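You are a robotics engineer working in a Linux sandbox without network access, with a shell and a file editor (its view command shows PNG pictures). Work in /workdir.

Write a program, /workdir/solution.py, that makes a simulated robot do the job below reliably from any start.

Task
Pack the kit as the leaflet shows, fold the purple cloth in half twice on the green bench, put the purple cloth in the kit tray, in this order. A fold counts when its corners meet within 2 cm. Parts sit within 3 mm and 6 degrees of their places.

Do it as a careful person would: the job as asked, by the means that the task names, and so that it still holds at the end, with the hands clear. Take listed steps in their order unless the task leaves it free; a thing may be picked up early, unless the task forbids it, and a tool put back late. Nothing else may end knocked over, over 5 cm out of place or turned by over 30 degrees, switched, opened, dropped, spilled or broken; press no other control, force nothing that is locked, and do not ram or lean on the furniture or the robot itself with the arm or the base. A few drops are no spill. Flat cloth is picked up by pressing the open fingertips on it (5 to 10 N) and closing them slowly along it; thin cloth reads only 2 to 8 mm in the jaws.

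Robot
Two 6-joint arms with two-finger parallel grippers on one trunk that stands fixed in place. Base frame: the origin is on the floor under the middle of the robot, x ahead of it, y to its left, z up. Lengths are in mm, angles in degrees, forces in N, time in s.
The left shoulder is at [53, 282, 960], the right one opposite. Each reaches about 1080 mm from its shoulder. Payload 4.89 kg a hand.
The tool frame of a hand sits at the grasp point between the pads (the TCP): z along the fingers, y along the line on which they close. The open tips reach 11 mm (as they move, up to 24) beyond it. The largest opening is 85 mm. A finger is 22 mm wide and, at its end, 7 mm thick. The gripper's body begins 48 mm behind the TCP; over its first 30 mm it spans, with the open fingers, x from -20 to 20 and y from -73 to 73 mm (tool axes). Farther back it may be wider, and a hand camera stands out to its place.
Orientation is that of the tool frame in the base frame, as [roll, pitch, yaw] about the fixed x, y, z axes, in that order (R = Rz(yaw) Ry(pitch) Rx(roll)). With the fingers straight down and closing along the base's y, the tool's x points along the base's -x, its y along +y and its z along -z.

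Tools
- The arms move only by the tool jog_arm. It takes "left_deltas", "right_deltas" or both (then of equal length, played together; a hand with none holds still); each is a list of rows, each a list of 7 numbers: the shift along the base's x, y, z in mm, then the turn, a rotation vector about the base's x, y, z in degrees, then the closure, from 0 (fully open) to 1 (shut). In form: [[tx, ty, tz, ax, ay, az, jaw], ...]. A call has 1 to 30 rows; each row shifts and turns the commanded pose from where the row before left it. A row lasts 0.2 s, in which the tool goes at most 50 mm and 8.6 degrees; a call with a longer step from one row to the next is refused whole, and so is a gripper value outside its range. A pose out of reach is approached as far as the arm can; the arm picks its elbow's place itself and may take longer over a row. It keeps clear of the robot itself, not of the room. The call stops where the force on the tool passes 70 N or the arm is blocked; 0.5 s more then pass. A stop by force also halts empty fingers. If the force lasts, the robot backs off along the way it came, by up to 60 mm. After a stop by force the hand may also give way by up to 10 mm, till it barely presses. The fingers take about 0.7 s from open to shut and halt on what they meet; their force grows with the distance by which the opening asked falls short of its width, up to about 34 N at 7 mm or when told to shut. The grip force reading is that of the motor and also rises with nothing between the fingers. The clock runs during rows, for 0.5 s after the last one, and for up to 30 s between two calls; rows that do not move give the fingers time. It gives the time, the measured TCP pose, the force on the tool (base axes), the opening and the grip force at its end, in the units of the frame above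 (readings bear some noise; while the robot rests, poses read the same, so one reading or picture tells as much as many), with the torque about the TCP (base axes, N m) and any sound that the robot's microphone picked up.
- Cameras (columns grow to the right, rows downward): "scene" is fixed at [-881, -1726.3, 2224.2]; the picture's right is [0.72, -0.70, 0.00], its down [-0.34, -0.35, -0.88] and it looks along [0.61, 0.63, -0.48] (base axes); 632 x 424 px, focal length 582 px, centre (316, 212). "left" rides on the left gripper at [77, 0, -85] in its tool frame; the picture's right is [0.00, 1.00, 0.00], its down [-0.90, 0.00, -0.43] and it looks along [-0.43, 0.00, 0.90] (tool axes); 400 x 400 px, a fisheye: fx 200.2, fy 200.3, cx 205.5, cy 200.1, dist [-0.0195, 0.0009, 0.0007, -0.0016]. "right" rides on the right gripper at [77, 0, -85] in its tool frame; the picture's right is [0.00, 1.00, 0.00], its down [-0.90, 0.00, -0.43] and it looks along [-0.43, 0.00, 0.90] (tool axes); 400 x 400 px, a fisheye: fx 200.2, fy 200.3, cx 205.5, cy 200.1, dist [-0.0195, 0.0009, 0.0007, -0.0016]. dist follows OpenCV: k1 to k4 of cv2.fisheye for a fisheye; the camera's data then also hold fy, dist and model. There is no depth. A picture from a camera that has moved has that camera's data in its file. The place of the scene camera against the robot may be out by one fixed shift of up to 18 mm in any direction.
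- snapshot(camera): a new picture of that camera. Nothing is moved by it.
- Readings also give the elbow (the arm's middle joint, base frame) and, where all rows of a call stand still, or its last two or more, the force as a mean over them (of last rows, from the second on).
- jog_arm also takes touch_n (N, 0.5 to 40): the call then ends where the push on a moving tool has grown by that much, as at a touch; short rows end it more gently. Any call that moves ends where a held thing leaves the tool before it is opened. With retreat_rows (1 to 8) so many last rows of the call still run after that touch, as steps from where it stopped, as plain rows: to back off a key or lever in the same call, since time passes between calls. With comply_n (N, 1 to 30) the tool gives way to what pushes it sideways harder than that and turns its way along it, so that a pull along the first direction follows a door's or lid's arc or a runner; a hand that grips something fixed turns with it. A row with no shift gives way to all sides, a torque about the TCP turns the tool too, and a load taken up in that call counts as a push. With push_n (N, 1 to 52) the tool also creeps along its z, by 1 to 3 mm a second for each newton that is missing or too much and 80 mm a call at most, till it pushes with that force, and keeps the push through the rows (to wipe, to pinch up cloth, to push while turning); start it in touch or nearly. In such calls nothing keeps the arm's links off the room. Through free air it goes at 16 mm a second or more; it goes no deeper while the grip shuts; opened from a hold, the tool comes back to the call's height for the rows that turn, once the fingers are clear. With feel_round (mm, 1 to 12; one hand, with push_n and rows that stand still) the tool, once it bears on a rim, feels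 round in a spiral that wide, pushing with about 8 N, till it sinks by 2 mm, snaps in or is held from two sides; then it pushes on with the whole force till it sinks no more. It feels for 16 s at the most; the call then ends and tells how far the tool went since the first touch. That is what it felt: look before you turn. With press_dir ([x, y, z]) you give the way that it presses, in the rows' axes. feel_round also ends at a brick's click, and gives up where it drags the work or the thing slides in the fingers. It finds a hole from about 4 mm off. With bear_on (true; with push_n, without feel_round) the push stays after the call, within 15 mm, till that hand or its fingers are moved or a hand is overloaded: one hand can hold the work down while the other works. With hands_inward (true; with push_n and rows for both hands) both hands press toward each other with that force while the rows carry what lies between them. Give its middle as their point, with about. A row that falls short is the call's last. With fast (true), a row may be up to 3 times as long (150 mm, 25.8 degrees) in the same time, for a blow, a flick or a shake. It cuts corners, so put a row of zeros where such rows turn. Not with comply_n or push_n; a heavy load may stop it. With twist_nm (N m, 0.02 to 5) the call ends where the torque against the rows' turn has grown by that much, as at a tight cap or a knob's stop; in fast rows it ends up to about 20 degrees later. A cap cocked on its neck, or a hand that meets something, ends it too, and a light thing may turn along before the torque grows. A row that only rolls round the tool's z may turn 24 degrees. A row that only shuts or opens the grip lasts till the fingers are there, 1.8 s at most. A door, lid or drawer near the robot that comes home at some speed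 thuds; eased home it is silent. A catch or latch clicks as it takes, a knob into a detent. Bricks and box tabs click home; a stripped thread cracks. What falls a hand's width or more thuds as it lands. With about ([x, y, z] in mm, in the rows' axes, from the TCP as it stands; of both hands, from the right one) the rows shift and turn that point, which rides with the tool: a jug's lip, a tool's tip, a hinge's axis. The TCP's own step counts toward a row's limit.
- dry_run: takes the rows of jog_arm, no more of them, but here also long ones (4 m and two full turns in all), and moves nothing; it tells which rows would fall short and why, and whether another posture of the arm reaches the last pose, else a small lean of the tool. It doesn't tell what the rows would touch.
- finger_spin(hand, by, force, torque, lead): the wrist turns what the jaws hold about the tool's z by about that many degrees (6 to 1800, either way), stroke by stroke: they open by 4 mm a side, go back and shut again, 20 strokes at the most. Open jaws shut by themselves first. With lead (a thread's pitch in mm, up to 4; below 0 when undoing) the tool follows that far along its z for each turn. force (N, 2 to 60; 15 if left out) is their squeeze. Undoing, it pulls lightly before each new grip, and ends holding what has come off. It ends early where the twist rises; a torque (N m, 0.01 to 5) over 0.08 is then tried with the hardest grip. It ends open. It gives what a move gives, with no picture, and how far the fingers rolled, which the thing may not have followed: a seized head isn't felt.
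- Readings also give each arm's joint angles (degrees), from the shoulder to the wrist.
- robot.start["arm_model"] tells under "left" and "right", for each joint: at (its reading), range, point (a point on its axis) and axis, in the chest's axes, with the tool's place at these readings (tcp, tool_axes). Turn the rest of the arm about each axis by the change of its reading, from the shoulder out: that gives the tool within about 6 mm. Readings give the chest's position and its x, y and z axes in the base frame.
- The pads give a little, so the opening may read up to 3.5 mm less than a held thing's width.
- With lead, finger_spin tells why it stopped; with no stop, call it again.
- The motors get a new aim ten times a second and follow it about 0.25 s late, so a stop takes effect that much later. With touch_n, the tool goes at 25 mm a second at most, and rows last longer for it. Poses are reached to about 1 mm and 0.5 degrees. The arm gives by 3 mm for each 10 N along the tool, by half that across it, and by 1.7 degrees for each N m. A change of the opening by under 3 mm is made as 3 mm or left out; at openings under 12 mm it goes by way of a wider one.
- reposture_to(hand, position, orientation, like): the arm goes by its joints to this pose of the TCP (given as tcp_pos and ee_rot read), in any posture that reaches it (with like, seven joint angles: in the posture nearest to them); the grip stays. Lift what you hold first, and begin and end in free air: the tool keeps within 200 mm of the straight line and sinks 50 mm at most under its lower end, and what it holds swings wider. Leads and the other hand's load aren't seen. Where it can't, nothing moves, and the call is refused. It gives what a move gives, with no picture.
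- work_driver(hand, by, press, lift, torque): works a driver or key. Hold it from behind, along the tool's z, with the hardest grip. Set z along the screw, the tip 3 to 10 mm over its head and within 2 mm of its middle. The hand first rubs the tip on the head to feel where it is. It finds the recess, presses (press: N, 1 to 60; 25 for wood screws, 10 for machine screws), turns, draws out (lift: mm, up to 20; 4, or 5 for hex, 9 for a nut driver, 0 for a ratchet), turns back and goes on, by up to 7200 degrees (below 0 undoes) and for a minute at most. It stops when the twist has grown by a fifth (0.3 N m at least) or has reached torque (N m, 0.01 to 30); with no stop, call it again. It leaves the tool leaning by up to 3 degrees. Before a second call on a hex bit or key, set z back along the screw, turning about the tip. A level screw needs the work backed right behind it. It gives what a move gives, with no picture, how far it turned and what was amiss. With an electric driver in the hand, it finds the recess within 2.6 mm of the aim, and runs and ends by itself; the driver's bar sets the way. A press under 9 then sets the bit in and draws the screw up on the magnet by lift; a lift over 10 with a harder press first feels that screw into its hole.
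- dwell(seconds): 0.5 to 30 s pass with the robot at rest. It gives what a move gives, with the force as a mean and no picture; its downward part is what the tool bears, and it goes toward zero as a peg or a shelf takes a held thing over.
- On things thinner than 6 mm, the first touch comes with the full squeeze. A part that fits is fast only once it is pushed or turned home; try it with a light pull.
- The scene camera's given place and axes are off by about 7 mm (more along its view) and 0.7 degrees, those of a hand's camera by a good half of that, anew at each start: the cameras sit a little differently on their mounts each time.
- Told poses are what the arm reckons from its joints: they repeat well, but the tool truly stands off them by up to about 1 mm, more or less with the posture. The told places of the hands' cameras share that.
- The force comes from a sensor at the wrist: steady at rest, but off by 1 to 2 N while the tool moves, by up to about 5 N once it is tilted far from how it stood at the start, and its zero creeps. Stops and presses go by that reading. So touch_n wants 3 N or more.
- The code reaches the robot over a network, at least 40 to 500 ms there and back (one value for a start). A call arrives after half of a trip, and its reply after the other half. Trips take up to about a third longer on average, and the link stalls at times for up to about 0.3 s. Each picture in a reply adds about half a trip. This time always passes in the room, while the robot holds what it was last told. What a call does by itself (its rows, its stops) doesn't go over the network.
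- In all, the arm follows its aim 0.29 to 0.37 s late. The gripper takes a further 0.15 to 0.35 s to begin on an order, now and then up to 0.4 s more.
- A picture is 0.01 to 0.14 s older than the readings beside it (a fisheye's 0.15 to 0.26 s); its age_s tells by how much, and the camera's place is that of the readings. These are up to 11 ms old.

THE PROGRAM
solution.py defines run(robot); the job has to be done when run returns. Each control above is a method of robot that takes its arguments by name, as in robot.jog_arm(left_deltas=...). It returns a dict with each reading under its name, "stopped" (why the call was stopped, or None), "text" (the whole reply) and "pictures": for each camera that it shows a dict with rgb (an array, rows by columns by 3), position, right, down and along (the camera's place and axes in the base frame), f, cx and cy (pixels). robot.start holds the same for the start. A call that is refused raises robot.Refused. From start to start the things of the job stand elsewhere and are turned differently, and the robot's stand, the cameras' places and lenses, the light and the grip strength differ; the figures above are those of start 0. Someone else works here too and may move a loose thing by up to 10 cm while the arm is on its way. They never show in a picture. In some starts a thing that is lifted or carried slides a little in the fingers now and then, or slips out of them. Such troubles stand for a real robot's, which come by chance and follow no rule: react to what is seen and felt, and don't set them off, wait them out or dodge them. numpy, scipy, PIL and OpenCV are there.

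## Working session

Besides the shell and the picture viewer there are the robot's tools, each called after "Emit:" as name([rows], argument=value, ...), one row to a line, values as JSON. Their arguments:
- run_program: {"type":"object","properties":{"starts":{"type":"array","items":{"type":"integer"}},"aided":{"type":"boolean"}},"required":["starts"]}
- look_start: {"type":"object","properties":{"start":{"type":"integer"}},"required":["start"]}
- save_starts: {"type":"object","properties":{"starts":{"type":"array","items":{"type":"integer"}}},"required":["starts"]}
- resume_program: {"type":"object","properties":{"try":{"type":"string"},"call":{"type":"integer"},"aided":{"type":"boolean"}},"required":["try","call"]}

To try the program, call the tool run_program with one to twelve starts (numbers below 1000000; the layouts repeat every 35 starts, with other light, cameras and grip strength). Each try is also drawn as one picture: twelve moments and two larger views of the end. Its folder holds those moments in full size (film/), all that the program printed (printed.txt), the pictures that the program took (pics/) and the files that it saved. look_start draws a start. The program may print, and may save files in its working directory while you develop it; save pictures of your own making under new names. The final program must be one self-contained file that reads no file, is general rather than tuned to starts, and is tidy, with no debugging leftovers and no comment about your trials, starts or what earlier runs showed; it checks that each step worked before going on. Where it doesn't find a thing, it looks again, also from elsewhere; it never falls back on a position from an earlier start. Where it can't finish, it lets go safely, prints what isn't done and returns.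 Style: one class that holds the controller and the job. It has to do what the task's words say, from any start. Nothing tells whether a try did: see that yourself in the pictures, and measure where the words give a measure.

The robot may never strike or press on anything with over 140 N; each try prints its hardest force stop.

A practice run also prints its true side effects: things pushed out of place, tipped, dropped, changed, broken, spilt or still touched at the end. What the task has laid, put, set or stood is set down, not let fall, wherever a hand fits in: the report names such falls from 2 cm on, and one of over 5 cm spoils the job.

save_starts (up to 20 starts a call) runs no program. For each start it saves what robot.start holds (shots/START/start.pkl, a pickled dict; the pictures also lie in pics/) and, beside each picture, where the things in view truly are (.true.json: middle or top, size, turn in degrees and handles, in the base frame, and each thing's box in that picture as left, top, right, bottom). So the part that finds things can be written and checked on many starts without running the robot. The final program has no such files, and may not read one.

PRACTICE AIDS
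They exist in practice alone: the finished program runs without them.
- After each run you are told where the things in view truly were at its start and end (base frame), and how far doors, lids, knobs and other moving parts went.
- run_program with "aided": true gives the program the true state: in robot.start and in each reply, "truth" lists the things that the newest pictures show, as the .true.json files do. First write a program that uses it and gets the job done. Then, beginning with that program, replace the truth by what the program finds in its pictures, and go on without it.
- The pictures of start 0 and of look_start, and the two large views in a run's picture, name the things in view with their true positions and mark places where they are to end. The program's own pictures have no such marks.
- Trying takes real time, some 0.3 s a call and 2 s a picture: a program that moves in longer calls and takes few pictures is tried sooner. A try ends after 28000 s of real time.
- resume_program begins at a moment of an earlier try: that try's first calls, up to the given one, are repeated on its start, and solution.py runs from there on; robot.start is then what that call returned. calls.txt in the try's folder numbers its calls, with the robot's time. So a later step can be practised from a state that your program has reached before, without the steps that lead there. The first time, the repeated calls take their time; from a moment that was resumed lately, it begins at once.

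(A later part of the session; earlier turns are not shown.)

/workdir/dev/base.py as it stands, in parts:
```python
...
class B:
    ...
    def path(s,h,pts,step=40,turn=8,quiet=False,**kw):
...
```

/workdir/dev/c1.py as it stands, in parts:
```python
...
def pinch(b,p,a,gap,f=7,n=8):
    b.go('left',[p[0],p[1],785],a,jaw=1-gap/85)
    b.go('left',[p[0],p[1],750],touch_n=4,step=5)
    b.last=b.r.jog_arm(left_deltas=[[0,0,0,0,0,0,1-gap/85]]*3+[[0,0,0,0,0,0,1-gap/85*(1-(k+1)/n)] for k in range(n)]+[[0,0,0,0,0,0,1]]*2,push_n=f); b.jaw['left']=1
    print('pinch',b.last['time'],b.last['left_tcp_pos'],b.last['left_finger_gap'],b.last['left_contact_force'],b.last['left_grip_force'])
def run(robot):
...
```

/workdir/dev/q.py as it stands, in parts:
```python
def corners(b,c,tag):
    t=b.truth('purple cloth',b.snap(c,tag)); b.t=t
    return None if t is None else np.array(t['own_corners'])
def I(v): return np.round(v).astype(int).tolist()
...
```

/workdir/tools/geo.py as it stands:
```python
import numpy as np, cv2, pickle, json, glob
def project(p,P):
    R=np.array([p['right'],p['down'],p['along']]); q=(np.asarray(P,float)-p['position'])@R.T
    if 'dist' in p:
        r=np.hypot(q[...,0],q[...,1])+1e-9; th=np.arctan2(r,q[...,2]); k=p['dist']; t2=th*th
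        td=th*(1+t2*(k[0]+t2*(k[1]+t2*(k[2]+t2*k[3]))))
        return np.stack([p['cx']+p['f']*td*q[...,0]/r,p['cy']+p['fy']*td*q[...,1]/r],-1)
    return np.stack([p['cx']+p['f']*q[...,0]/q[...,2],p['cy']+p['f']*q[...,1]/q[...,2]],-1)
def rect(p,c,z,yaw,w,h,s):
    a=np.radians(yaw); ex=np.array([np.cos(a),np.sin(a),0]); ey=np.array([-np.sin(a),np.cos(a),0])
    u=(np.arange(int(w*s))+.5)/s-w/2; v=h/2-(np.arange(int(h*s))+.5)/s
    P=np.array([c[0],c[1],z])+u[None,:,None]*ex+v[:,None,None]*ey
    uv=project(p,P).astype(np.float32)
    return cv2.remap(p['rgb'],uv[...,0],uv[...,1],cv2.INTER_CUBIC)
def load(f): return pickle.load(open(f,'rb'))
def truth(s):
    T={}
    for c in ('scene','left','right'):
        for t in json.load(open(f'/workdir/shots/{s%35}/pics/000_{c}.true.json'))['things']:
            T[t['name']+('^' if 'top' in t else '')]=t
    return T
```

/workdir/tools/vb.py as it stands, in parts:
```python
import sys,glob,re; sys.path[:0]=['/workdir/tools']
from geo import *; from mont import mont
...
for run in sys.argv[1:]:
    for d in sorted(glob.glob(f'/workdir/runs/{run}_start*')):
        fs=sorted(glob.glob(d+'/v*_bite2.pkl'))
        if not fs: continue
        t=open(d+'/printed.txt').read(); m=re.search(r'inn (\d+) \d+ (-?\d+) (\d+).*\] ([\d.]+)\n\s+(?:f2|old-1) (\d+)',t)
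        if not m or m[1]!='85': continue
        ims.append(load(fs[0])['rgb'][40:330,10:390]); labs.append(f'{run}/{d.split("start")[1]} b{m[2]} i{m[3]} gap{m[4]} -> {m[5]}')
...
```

View /workdir/tmp/a.png

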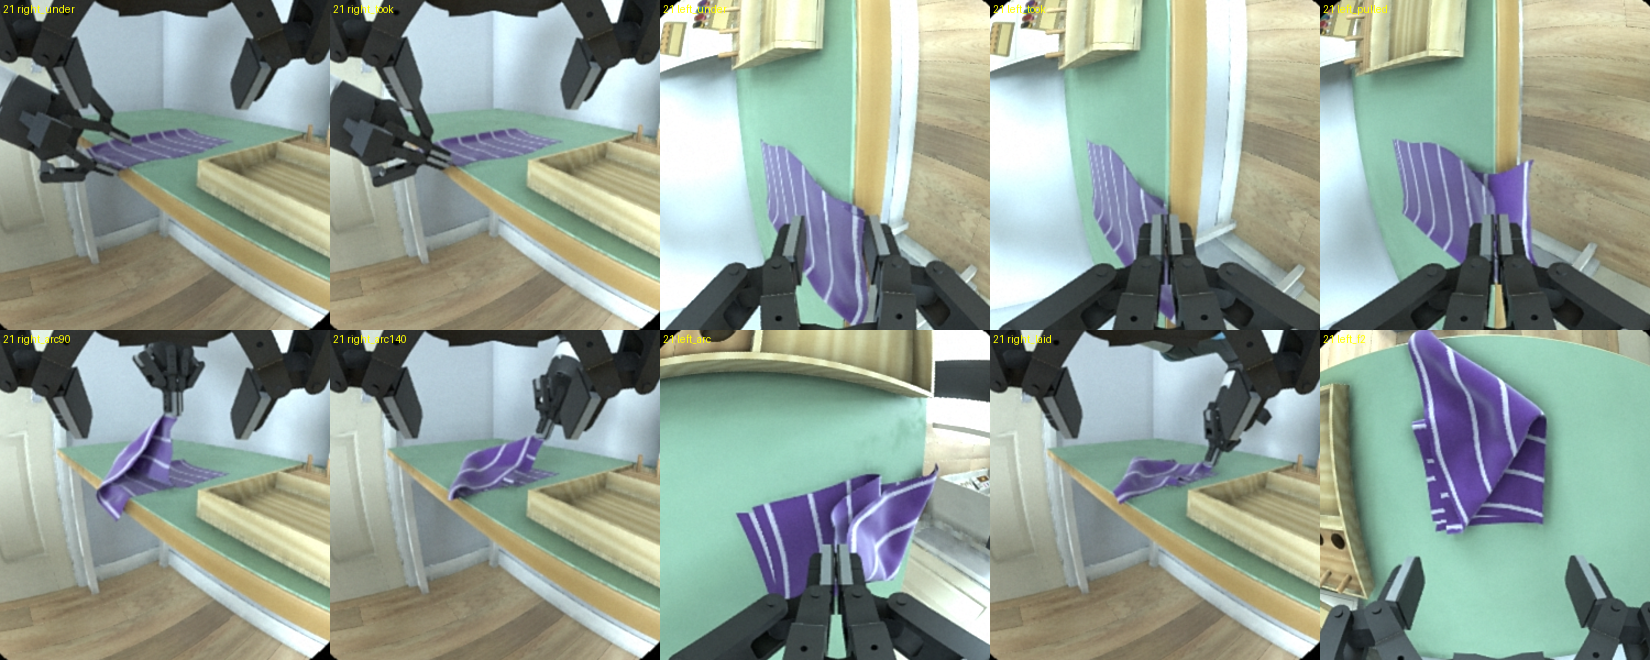

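```bash
cd /workdir; cat > tools/tab.py <<'E'
import sys,glob,re; sys.path[:0]=['/workdir/tools']
from geo import *
def cs(d,tag):
    fs=sorted(glob.glob(d+f'/v*_left_{tag}.pkl'))
    if not fs: return None
    p=load(fs[0]); return np.array([t for t in p['truth'] if t['name']=='purple cloth'][0]['own_corners']),np.array(p['read']['left_tcp_pos'])
f=lambda v:' '.join('%3d'%x for x in v)
for run in sys.argv[1:]:
    for d in sorted(glob.glob(f'/workdir/runs/{run}_start*')):
        t=open(d+'/printed.txt').read(); m=re.search(r'inn (\d+) \d+ (-?\d+) (\d+).*\] ([\d.]+)\n',t)
        if not m: continue
        a,_=cs(d,'f1'); b,p=cs(d,'bite2'); c=cs(d,'old-1') or cs(d,'f2')
        if c is None: continue
        c=c[0]; pr=lambda C:np.r_[(C[0]-C[3])[:2],(C[1]-C[2])[:2]]
        print(d[-11:].replace('_start','/').split('s/')[-1].ljust(7),m[1],m[2].rjust(2),m[3],m[4].rjust(4),'|',f(pr(a)),'|',f(pr(b)),'|',f(pr(c)),'| flap x',f([(b[0]+b[3]-b[1]-b[2])[0]/2,(c[0]+c[3]-c[1]-c[2])[0]/2]),'l',f([(b[0]+b[3]+b[1]+b[2])[1]/2-2*p[1],(c[0]+c[3]-c[1]-c[2])[1]/2]),'|',int(np.linalg.norm(c[:,None]-c,axis=-1).max()))
E
python tools/tab.py 027 028 030 031
```

```text
/027/1  85  3 62  2.9 |   2   7  -4   6 |   3   8  -4   6 |   3   8  -3   1 | flap x  11  10 l -11   0 | 13
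027/10  72  3 45  8.2 |   2   5   5   4 |   2   8   2   2 |   2  48 -63 -103 | flap x   6  -2 l  -5  96 | 174
027/14  85  3 20  3.5 |   3   8   5   7 |   5  14   0   3 |   1  16   9  -2 | flap x   6   2 l -18  -7 | 17
027/15  85  3 45  2.4 |   2  10   8   7 |   5  11   2  -4 |   5  12   0  12 | flap x   6   2 l -15  -9 | 21
027/16  60  3 20  2.7 |   2   9   5   5 |   5  12   1   0 |   5  13  11   8 | flap x   8  -2 l -22  -6 | 19
027/19  85  3 30 38.1 |   5   6  -8   6 |   7   5 -10   3 |   3  10  -8  28 | flap x  15   5 l -16  12 | 31
027/21  60  3 45  2.3 |   4   6   2   5 |   4   9   1   5 |   4  12  -2   3 | flap x  20  10 l -15  -4 | 15
027/22  72  3 20  6.8 |   4   6   2   1 |   2  13  -1  -2 |  51 -33   4 -66 | flap x   4 -11 l -10  16 | 76
027/25  44  3 15  8.6 |   4   7   5   7 |   4  12   0   3 | -18  82 -59 -149 | flap x   3  -5 l  -5 114 | 230
/027/6  60  3 30  3.1 |   3   8   5   7 |   6  10   0   0 |   1  15  12   4 | flap x   6   0 l -14  -7 | 18
/028/1  85 -2 50  4.8 |   3   7  -3   7 |   2   9  -4   6 |   1  11 -11   6 | flap x   3  -4 l  -7   2 | 14
028/10  85  0 62  2.6 |   4   6   4   3 |   5   9   5  -4 |   4  12 -16  39 | flap x   6  14 l -14   0 | 42
028/14  85 -2 20  9.6 |   2   6  -1   5 |   2  10  -4   2 |   3   7   7   1 | flap x   5  14 l   7   4 | 20
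028/15  85 -2 35  8.4 |  -1  10   8   7 |   1  10   6   6 | -17  20 -24 -54 | flap x   8  -8 l   0  50 | 87
028/16  85  0 20  2.7 |   6   6 -13  16 |  10   8 -25  -9 |   5  13 -36  38 | flap x   6  -6 l  -9  -6 | 52
028/19  85  0 28  2.7 |  -2   5   2   4 |  -2  16  -3   7 |   0   8  -6   6 | flap x   2  11 l   2   5 | 15
028/21  85  0 35  3.1 |   4   5   5   4 |   8   2   3   1 |  11   1  12  -2 | flap x  -1  -7 l  -4   7 | 20
028/22  85  0 50  3.2 |   4   5   2   3 |   9   3   2   0 |   8   6   1   1 | flap x -11 -12 l   0  12 | 19
028/25  85  0 45  2.7 |   3   4   1   3 |   5   6  -2  -3 |   6   7  -5   6 | flap x  -4  -4 l  -6   5 | 12
/028/6  85 -2 62  2.9 |   4   9   2   8 |   4  10   1  -6 |   6  12  -7  25 | flap x  19   7 l -20 -12 | 32
030/14  85 -3 35  3.8 |   3   7   2   6 |  15  14   2   7 |   2  -4   3   1 | flap x  -6   5 l  15   3 | 11
030/19  85 -3 25  9.6 |   4   6  -7   5 |   4   8  -9   1 |  23  -8 -11  -1 | flap x  -1  -8 l  11  -8 | 25
030/25  85 -3 45  7.4 |   3   9   6   7 |   4  14   3   4 |  -4 -33 -16 -14 | flap x  -2 -20 l  10 -16 | 50
/030/6  85 -3 35  2.9 |   2   8   3   7 |  13   7   3  10 |  -4 -33  -1   8 | flap x   6  15 l   3  28 | 51
031/10  85  6 35  2.3 |   4   5   4   4 |   6   7  -2  -9 |   5  12   7   6 | flap x   1   4 l -13 -14 | 23
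031/14  85  3 20  3.2 |   2   7   2   6 |   3  14  -1   4 |   4  13   2   5 | flap x  10  25 l -23 -22 | 38
031/19  60  3 35  9.3 |   3   8   1   8 |   4  10   0   6 |   7   4  -9  11 | flap x  18  28 l -21 -25 | 46
031/21  85  0 35  5.5 |   3   5   4   4 |   7   6   2   5 |  23   4  -8  11 | flap x  11  -7 l -13   4 | 24
031/22  85  3 35  3.2 |   6   4   1   2 |   7   6  -6  -7 |   8   8 -13  23 | flap x   8  -8 l -22   0 | 26
031/25  70  3 35  6.6 |   3   6   4   5 |   3  12  -1  -1 |   1  38 -51 -117 | flap x   3   1 l  -7  87 | 167
/031/5  85  3 35  2.3 |   6   6  -5   6 |   7   8  -5   2 |  14  11 -29   1 | flap x  27  19 l -25  -5 | 41
/031/6  85  3 50  2.4 |   3   9   5   9 |   4   9   2   5 |   4  11  -3   9 | flap x  13  14 l -12  -7 | 22
```

```bash
cd /workdir; ls; wc -l src/* dev/*; cat build.sh; cat src/p0_head.py src/p1_move.py
```

```text
__pycache__
build.sh
dev
pics
runs
shots
solution.py
src
start0
tmp
tools
    41 src/dbg.py
   114 src/p0_head.py
    82 src/p1_move.py
   136 src/p2_see.py
    66 src/p3_plan.py
   255 src/p4_survey.py
   125 src/p5_kit.py
     6 src/p9_run.py
    89 dev/base.py
    24 dev/c1.py
     9 dev/c10.py
     6 dev/c11.py
    11 dev/c12.py
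    51 dev/c13.py
    14 dev/c14.py
    11 dev/c15.py
    16 dev/c16.py
    11 dev/c17.py
     5 dev/c18.py
     5 dev/c19.py
    27 dev/c2.py
     6 dev/c20.py
    10 dev/c21.py
     7 dev/c22.py
    18 dev/c3.py
    22 dev/c4.py
    29 dev/c5.py
    50 dev/c6.py
    21 dev/c7.py
    11 dev/c8.py
    50 dev/c9.py
    25 dev/cl.py
    17 dev/e1.py
    19 dev/e2.py
    63 dev/f1.py
    70 dev/m.py
    11 dev/pn.py
   108 dev/q.py
    56 dev/r.py
    27 dev/s.py
    12 dev/s1.py
    24 dev/t.py
    20 dev/w.py
  1780 total
#!/bin/bash
cd /workdir; cat src/p[0-9]*.py > solution.py; for f in "$@"; do cat $f >> solution.py; done; python -m py_compile solution.py && wc -l solution.py
"""Packs the sewing kit as its leaflet shows, folds the cloth twice and lays it in the tray."""
from dataclasses import dataclass
from itertools import combinations

import cv2
import numpy as np
from scipy import ndimage
from scipy.optimize import least_squares, linear_sum_assignment
from scipy.spatial.transform import Rotation

HANDS = ("left", "right")
UP = np.array([0.0, 0.0, 1.0])
CAMERA = np.array([77.0, 0.0, -85.0])       # a hand's camera in its tool frame

# Sizes of the things, in mm. In the tray's frame u runs along the rack, to the right as the
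# leaflet draws it, and v from the cloth's compartment toward the rack.
BENCH = 740.0
TRAY_HALF = np.array([112.0, 145.0])
TRAY_RIM, RACK_TOP, PEG_TOP, TRAY_FLOOR = BENCH + 38, BENCH + 24, BENCH + 58, BENCH + 5
HOLE_RADIUS = 11.75
SLOTS_U = 42.0 * np.arange(-2, 3)
COMPARTMENT_V, COMPARTMENT_HALF = -59.0, np.array([106.0, 80.0])
KINDS = {
    "spool": dict(radius=17.0, height=52.0, row_v=111.5, bite=8.0, seat=RACK_TOP),
    "tube": dict(radius=12.0, height=56.0, row_v=50.0, bite=5.0, seat=TRAY_FLOOR),
}
LEAFLET_LEAN = 28.0
CARRY = BENCH + 86      # the level of a carried part's foot: over everything on the bench
PAD_SPOTS = ((0, 7), (0, 13), (4, 17))      # where on a pad to take a part: across it, along it
JAW_PLAY = 3.0          # between each open finger and a part


class Failure(Exception):
    """A step could not be done."""


@dataclass
class View:
    """A hand camera's picture, with the place and the axes (as rows) that it was taken from."""
    rgb: np.ndarray
    origin: np.ndarray
    axes: np.ndarray
    lens: dict


@dataclass(eq=False)
class Part:
    """A spool or a tube: where it stands, on which level, and the slot that it belongs in."""
    kind: str
    colour: np.ndarray
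    xy: np.ndarray
    foot: float = BENCH
    slot: int = -1
    seated: bool = False

    @property
    def radius(self):
        return KINDS[self.kind]["radius"]

    @property
    def height(self):
        return KINDS[self.kind]["height"]

    @property
    def top(self):
        return self.foot + self.height


def unit(v):
    return np.asarray(v, float) / np.linalg.norm(v)


def at(xy, z):
    """Points of the plan, raised to the height z."""
    xy = np.asarray(xy, float)[..., :2]
    return np.concatenate([xy, np.broadcast_to(z, xy.shape[:-1])[..., None]], -1)


def heading(degrees):
    a = np.radians(degrees)
    return np.stack([np.cos(a), np.sin(a)], -1)


def bearing(v):
    return float(np.degrees(np.arctan2(v[1], v[0])))


def turn(axis, degrees):
    return Rotation.from_rotvec(np.asarray(axis, float) * degrees, degrees=True).as_matrix()


def attitude(toward, lean, flipped=False):
    """Tool axes for fingers that lean toward a bearing and close across it.

    The camera is below the leaning hand, or on top of it when flipped.
    """
    down = np.diag([1.0, -1.0, -1.0]) if flipped else np.diag([-1.0, 1.0, -1.0])
    return turn(UP, toward) @ turn([0, -1, 0], lean) @ down


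def chroma(rgb):
    """Red and blue against green, as log ratios: the colour apart from the light's strength."""
    log = np.log(np.maximum(rgb, 0) + 10.0)
    return log[..., [0, 2]] - log[..., 1:2]


def warmth(rgb):
    return chroma(rgb) @ np.float32([1, -1])


def yellowness(rgb):
    return np.maximum(np.minimum(rgb[..., 0], rgb[..., 1]) - rgb[..., 2], 0)


class KitPacker:
    """The controller of the two arms and the job that they do."""

    def __init__(self, robot):
        self.robot = robot
        self.reading = robot.start
        self.gap = {hand: 85.0 for hand in HANDS}
        self.mount = {hand: np.zeros(6) for hand in HANDS}
        self.parts = []
        self.tray_middle = self.tray_axes = self.leaflet_foot = None

    # ------------------------------------------------------------------ moving

    def pose(self, hand):
        axes = Rotation.from_euler("xyz", self.reading[hand + "_ee_rot"], degrees=True).as_matrix()
        return np.array(self.reading[hand + "_tcp_pos"], float), axes

    def play(self, *legs, step=45.0, twist=8.0, **options):
        """Moves through the legs and tells whether the hands got to the end of them.

        A leg maps hands to (position, axes, gap), where None keeps what is; under "rows" it may
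        name the least number of rows that it lasts.
        """
        hands = [hand for hand in HANDS if any(hand in leg for leg in legs)]
        now = {hand: (*self.pose(hand), self.gap[hand]) for hand in hands}
        rows = {hand: [] for hand in hands}
        for leg in legs:
            count, changes = leg.get("rows", 1), {}
            for hand in hands:
                old = now[hand]
                new = now[hand] = [o if n is None else n for o, n in zip(old, leg.get(hand, old))]
                shift = np.asarray(new[0], float) - old[0]
                swing = Rotation.from_matrix(new[1] @ old[1].T).as_rotvec(degrees=True)
                count = int(np.ceil(max(count, np.linalg.norm(shift) / step, np.linalg.norm(swing) / twist)))
                changes[hand] = np.r_[shift, swing], old[2], new[2]
            for hand, (change, old_gap, new_gap) in changes.items():
                for gap in np.linspace(old_gap, new_gap, count + 1)[1:]:
                    rows[hand].append([*(change / count).tolist(), float(np.clip(1 - gap / 85, 0, 1))])
        for hand in hands:
            self.gap[hand] = now[hand][2]
        for first in range(0, len(rows[hands[0]]), 30):
            deltas = {hand + "_deltas": rows[hand][first:first + 30] for hand in hands}
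            self.reading = self.robot.jog_arm(**deltas, **options)
            if self.reading["stopped"] or any("out of reach" in key for key in self.reading):
                return False
        return True

    def go(self, hand, position=None, axes=None, gap=None, rows=1, **options):
        return self.play({hand: (position, axes, gap), "rows": rows}, **options)

    def settle(self, hand, position, axes):
        """Takes out what is left of a move's error."""
        for _ in range(3):
            here, turned = self.pose(hand)
            if (np.linalg.norm(here - position) < 0.3
                    and Rotation.from_matrix(turned @ axes.T).magnitude() < np.radians(0.2)):
                break
            self.go(hand, position, axes, rows=2)

    def look(self, hand):
        self.reading = self.robot.dwell(seconds=0.5)        # a picture lags, so come to rest first
        return self.as_view(hand, self.robot.snapshot(camera=hand)["pictures"][hand])

    def look_from(self, hand, place, axes):
        """Brings the hand's camera to a place, or as near to it as the arm gets, and looks."""
        self.go(hand, np.asarray(place, float) - axes @ CAMERA, axes)
        return self.look(hand)

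    @staticmethod
    def in_reach(hand, position, axes):
        """Whether the arm gets to the pose without being stretched out or wound up at the wrist."""
        side = 1 if hand == "left" else -1
        wrist = position - 241.8 * axes[:, 2] - [60, 420 * side, 960]
        across = np.hypot(*wrist[:2])
        if across < 250:
            return False
        forward = at(heading(bearing(wrist) + side * np.degrees(np.arcsin(133.7 / across))), 0)
        link = unit(np.cross(axes[:, 2], np.cross(UP, forward)))
        forearm = wrist - 100 * link
        roll = np.degrees(np.arctan2(axes[:, 1] @ link, -axes[:, 0] @ link))
        return bool(np.hypot(forearm @ forward, forearm[2]) < 803 and -120 < roll < 170)
```

```bash
cd /workdir; cat src/p2_see.py src/p3_plan.py
```

```text
    # ------------------------------------------------------------------ seeing

    def as_view(self, hand, picture):
        """The picture with the camera's place corrected by the mount's measured error."""
        axes = np.array([picture[k] for k in ("right", "down", "along")], float)
        origin, axes = self.remount(np.array(picture["position"], float), axes, self.mount[hand])
        return View(np.asarray(picture["rgb"], np.float32), origin, axes, picture)

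    @staticmethod
    def remount(origin, axes, error):
        return origin + error[:3] @ axes, turn(error[3:], 1) @ axes

    @staticmethod
    def sample(view, points):
        """The colours in which a two-dimensional array of points in the room appears."""
        q = (points - view.origin) @ view.axes.T
        off_axis = np.hypot(q[..., 0], q[..., 1]) + 1e-9
        angle = np.arctan2(off_axis, q[..., 2])
        lens = view.lens
        spread = angle * np.polyval([*lens["dist"][::-1], 1.0], angle ** 2) / off_axis
        cols = (lens["cx"] + lens["f"] * spread * q[..., 0]).astype(np.float32)
        rows = (lens["cy"] + lens["fy"] * spread * q[..., 1]).astype(np.float32)
        return cv2.remap(view.rgb, cols, rows, cv2.INTER_CUBIC)

    def plan_view(self, view, z, middle, half, step=1.0):
        """The picture laid out on the level z, and the x and y of each of its pixels."""
        span = np.arange(-half, half + step, step)
        grid = np.stack(np.meshgrid(span, span, indexing="ij"), -1) + middle[:2]
        return self.sample(view, at(grid, z)), grid

    @staticmethod
    def ring_mean(image, inner, outer):
        span = np.arange(-int(outer) - 1, int(outer) + 2)
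        r = np.hypot(span[:, None], span)
        kernel = np.clip(np.minimum(r - inner, outer - r) + 0.5, 0, 1).astype(np.float32)
        return cv2.filter2D(image, -1, kernel / kernel.sum())

    @staticmethod
    def peaks(score, least, grid, most=14):
        found = np.argwhere((score == ndimage.maximum_filter(score, 21)) & (score > least))
        found = found[np.argsort(-score[tuple(found.T)])][:most]
        return [grid[tuple(k)] for k in found]

    def ring_colour(self, view, xy, z, radii):
        points = xy + np.asarray(radii, float)[:, None, None] * heading(np.arange(0, 360, 15))
        return np.median(self.sample(view, at(points, z)).reshape(-1, 3), 0)

    def fit_circle(self, view, kind, xy, z):
        """The middle of a hole or of a part's top near xy, from its edges; None if there is none."""
        xy = np.array(xy[:2], float)
        start = xy.copy()
        offsets = np.arange(-6, 6.01, 0.25)
        edges = {"hole": [(HOLE_RADIUS, 1)], "tube": [(11.8, 1)], "spool": [(8.9, -1), (14.0, 1)]}[kind]
        faint = {"hole": 0.1, "tube": 2.0, "spool": 0.4}[kind]
        for window in (4.0, 2.5, 1.5, 1.2):
            spokes = heading(np.arange(0, 360, 7.5))
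            if kind == "tube":      # toward the camera the cap's side hides the edge of its top
                away = (xy - view.origin[:2]) / (view.origin[2] - z)
                spokes = spokes[spokes @ away > -0.03]
                own = self.ring_colour(view, xy, z, [2, 4, 6])
            misses, strengths = [], []
            for radius, sign in edges:
                rgb = self.sample(view, at(xy + spokes[:, None] * (radius + offsets)[:, None], z))
                if kind == "tube":
                    level = np.linalg.norm(rgb - own, axis=-1)
                    level += 60 * np.linalg.norm(chroma(rgb) - chroma(own), axis=-1)
                else:
                    level = yellowness(rgb) if kind == "spool" else np.sqrt(np.maximum(rgb.sum(-1), 1))
                slope = np.maximum(sign * ndimage.gaussian_filter1d(level, 1.5, order=1), 0)
                weight = (slope * np.exp(-0.5 * (offsets / window) ** 2)) ** 4 + 1e-12
                misses.append(weight @ offsets / weight.sum(1))
                strengths.append(weight.max(1) ** 0.25)
            misses, strengths = np.concatenate(misses), np.concatenate(strengths)
            terms = np.c_[np.tile(spokes, (len(edges), 1)), np.repeat(np.eye(len(edges)), len(spokes), 0)]
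            clear = np.minimum(strengths / min(np.median(strengths), 3 * faint), 1)
            weight = clear
            for _ in range(6):
                normal = terms.T @ (terms * weight[:, None]) + np.diag([0.1, 0.1] + [4.0] * len(edges))
                fit = np.linalg.solve(normal, terms.T @ (weight * misses))
                left = misses - terms @ fit
                weight = clear / (1 + (left / 0.4) ** 2)
            xy += fit[:2]
        on_circle = np.mean((np.abs(left) < 0.7) & (clear > 0.3))
        self.dbg = (on_circle, fit[2:], np.median(strengths))
        if (on_circle < 0.65 or np.abs(fit[2:]).max() > 1.3 or np.median(strengths) < faint
                or np.linalg.norm(xy - start) > 9):
            return None
        return xy

    def find_holes(self, view, middle, half):
        image, grid = self.plan_view(view, RACK_TOP, middle, half)
        light = np.log(np.maximum(image.mean(-1), 0) + 10)
        around = self.ring_mean(light, 13.5, 16.5)
        uneven = np.sqrt(np.maximum(self.ring_mean(light ** 2, 13.5, 16.5) - around ** 2, 0))
        score = around - self.ring_mean(light, -1, 10) - 1.5 * uneven
        fits = [self.fit_circle(view, "hole", xy, RACK_TOP) for xy in self.peaks(score, 0.25, grid)]
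        return [xy for xy in fits if xy is not None]

    def find_tops(self, view, kind, foot, middle, half):
        """The parts of one kind that stand upright on the level foot, as (xy, colour)."""
        z = foot + KINDS[kind]["height"]
        image, grid = self.plan_view(view, z, middle, half)
        if kind == "spool":
            span = np.arange(-16, 17)
            r = np.hypot(span[:, None], span)
            rings = np.exp(-0.5 * ((r - 7.3) / 1.8) ** 2) + 0.7 * np.exp(-0.5 * ((r - 15.2) / 1.5) ** 2)
            rings = np.where(r < 16.5, rings - rings[r < 16.5].mean(), 0).astype(np.float32)
            yellow = yellowness(image)
            spread = self.ring_mean(yellow ** 2, -1, 16.5) - self.ring_mean(yellow, -1, 16.5) ** 2
            score = cv2.filter2D(yellow, -1, rings / np.sqrt((rings ** 2).sum() * (r < 16.5).sum()))
            guesses = self.peaks(score / np.sqrt(np.maximum(spread, 0) + 9), 0.35, grid)
        else:
            tint = chroma(image)
            inside = self.ring_mean(tint, -1, 9.5)
            uneven = np.sqrt(np.maximum(self.ring_mean(tint ** 2, -1, 9.5) - inside ** 2, 0).sum(-1))
            contrast = np.linalg.norm(inside - self.ring_mean(tint, 13, 17), axis=-1)
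            guesses = self.peaks(contrast - 1.5 * uneven, 0.12, grid, 24)
        tops = []
        for guess in guesses:
            xy = self.fit_circle(view, kind, guess, z)
            if xy is None or any(np.linalg.norm(xy - other) < 15 for other, _ in tops):
                continue
            colour = self.top_colour(view, kind, xy, z)
            if colour is not None:
                tops.append((xy, colour))
        return tops

    def top_colour(self, view, kind, xy, z):
        """The tint of a part's top and, for a spool, its lightness against its own yellow ring."""
        if kind == "tube":
            rgb = self.ring_colour(view, xy, z, [2, 5, 8])
            return np.r_[chroma(rgb), 0.0] if np.linalg.norm(chroma(rgb)) > 0.45 else None
        rgb = self.ring_colour(view, xy, z, [11, 12])
        ring = self.ring_colour(view, xy, z, [7, 8])
        return np.r_[chroma(rgb), np.log((rgb.mean() + 10) / (ring.mean() + 10))]

    # ------------------------------------------------------------------ planning grasps

    def on_tray(self, u, v):
        return self.tray_middle + np.stack(np.broadcast_arrays(u, v), -1) @ self.tray_axes

    def slot_place(self, kind, slot):
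        return self.on_tray(SLOTS_U[slot], KINDS[kind]["row_v"])

    @staticmethod
    def hand_shape(gap):
        """Points on the outside of a hand, in its tool frame."""
        half = gap / 2
        blocks = [  # half width, inner and outer side, from and to along the fingers
            (11, half, half + 7, -15, 22), (14, half + 5, half + 22, -30, -18), (18, half, half + 30, -48, -32),
            (20, 0, max(half + 30, 62), -78, -48), (42, 0, 45, -160, -80), (60, 0, 60, -290, -170)]
        points = [[x, side * y, z] for width, inner, outer, back, front in blocks for side in (-1, 1)
                  for x in (-width, 0, width) for y in (inner, outer) for z in np.linspace(back, front, 5)]
        return np.array(points + [CAMERA + 22 * side * d for d in np.eye(3) for side in (-1, 1)])

    def clearance(self, part, xy, points):
        """The room between points of a hand and everything but the part, which is to stand at xy."""
        posts = [(*other.xy, other.radius, other.top) for other in self.parts if other is not part]
        posts += [(*peg, 5, PEG_TOP) for peg in self.slot_place("spool", np.arange(5))
                  if np.linalg.norm(peg - xy) > 10]
        posts = np.array(posts)[:, None]
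        low = points[points[:, 2] < CARRY + 10]
        by_posts = np.maximum(np.linalg.norm(low[:, :2] - posts[..., :2], axis=-1) - posts[..., 2],
                              low[:, 2] - posts[..., 3])
        outside = (np.abs((low[:, :2] - self.tray_middle) @ self.tray_axes.T) - TRAY_HALF).max(1)
        by_walls = np.maximum(np.maximum(outside, -outside - 6), low[:, 2] - TRAY_RIM)
        leaflet = self.leaflet_foot - 8 + (points[:, 2] - BENCH) * np.tan(np.radians(LEAFLET_LEAN))
        return float(min(by_posts.min(), by_walls.min(), (leaflet - points[:, 0]).min()))

    def best_approach(self, hand, part, xy, top, lean, grip):
        """The most room that a hand can have with the part's top at a place, and its axes for that."""
        flipped = hand == "right"
        shape = self.hand_shape(2 * part.radius + 2 * JAW_PLAY)
        best = (-np.inf, None)
        for toward in range(10, 131, 5) if flipped else range(-120, 31, 5):
            axes = attitude(toward, lean, flipped)
            tcp = at(xy, top) - axes @ grip
            if self.in_reach(hand, tcp, axes) and self.in_reach(hand, tcp + 80 * UP, axes):
                room = self.clearance(part, xy, tcp + shape @ axes.T)
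                room = min(room, 6) + 0.05 * min(room, 20) - 0.004 * abs(abs(toward) - 65)
                if room > best[0]:
                    best = (room, axes)
        return best

    def plan_transfer(self, hand, part, xy, foot):
        """How to take the part and stand it at xy: the tool's axes at either end, which have one
        lean so that the part stays upright, and the place of the part's top in the tool frame."""
        best = (1.0, None)
        flipped = hand == "right"
        for lean in range(15, 51, 5) if flipped else (5, 15, 25):
            up = attitude(0, lean, flipped)[2]
            for rank, (across, along) in enumerate(PAD_SPOTS):
                grip = np.array([across if flipped else -across, 0, along]) + KINDS[part.kind]["bite"] * up
                room_to, put = self.best_approach(hand, part, xy, foot + part.height, lean, grip)
                if room_to > best[0]:
                    room_from, take = self.best_approach(hand, part, part.xy, part.top, lean, grip)
                    worth = min(room_from, room_to) - 0.03 * abs(lean - 35) - 0.7 * rank
                    if worth > best[0]:
                        best = (worth, (take, put, grip))
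                        self.dbg = min(room_from, room_to), rank
        return best[1]
```

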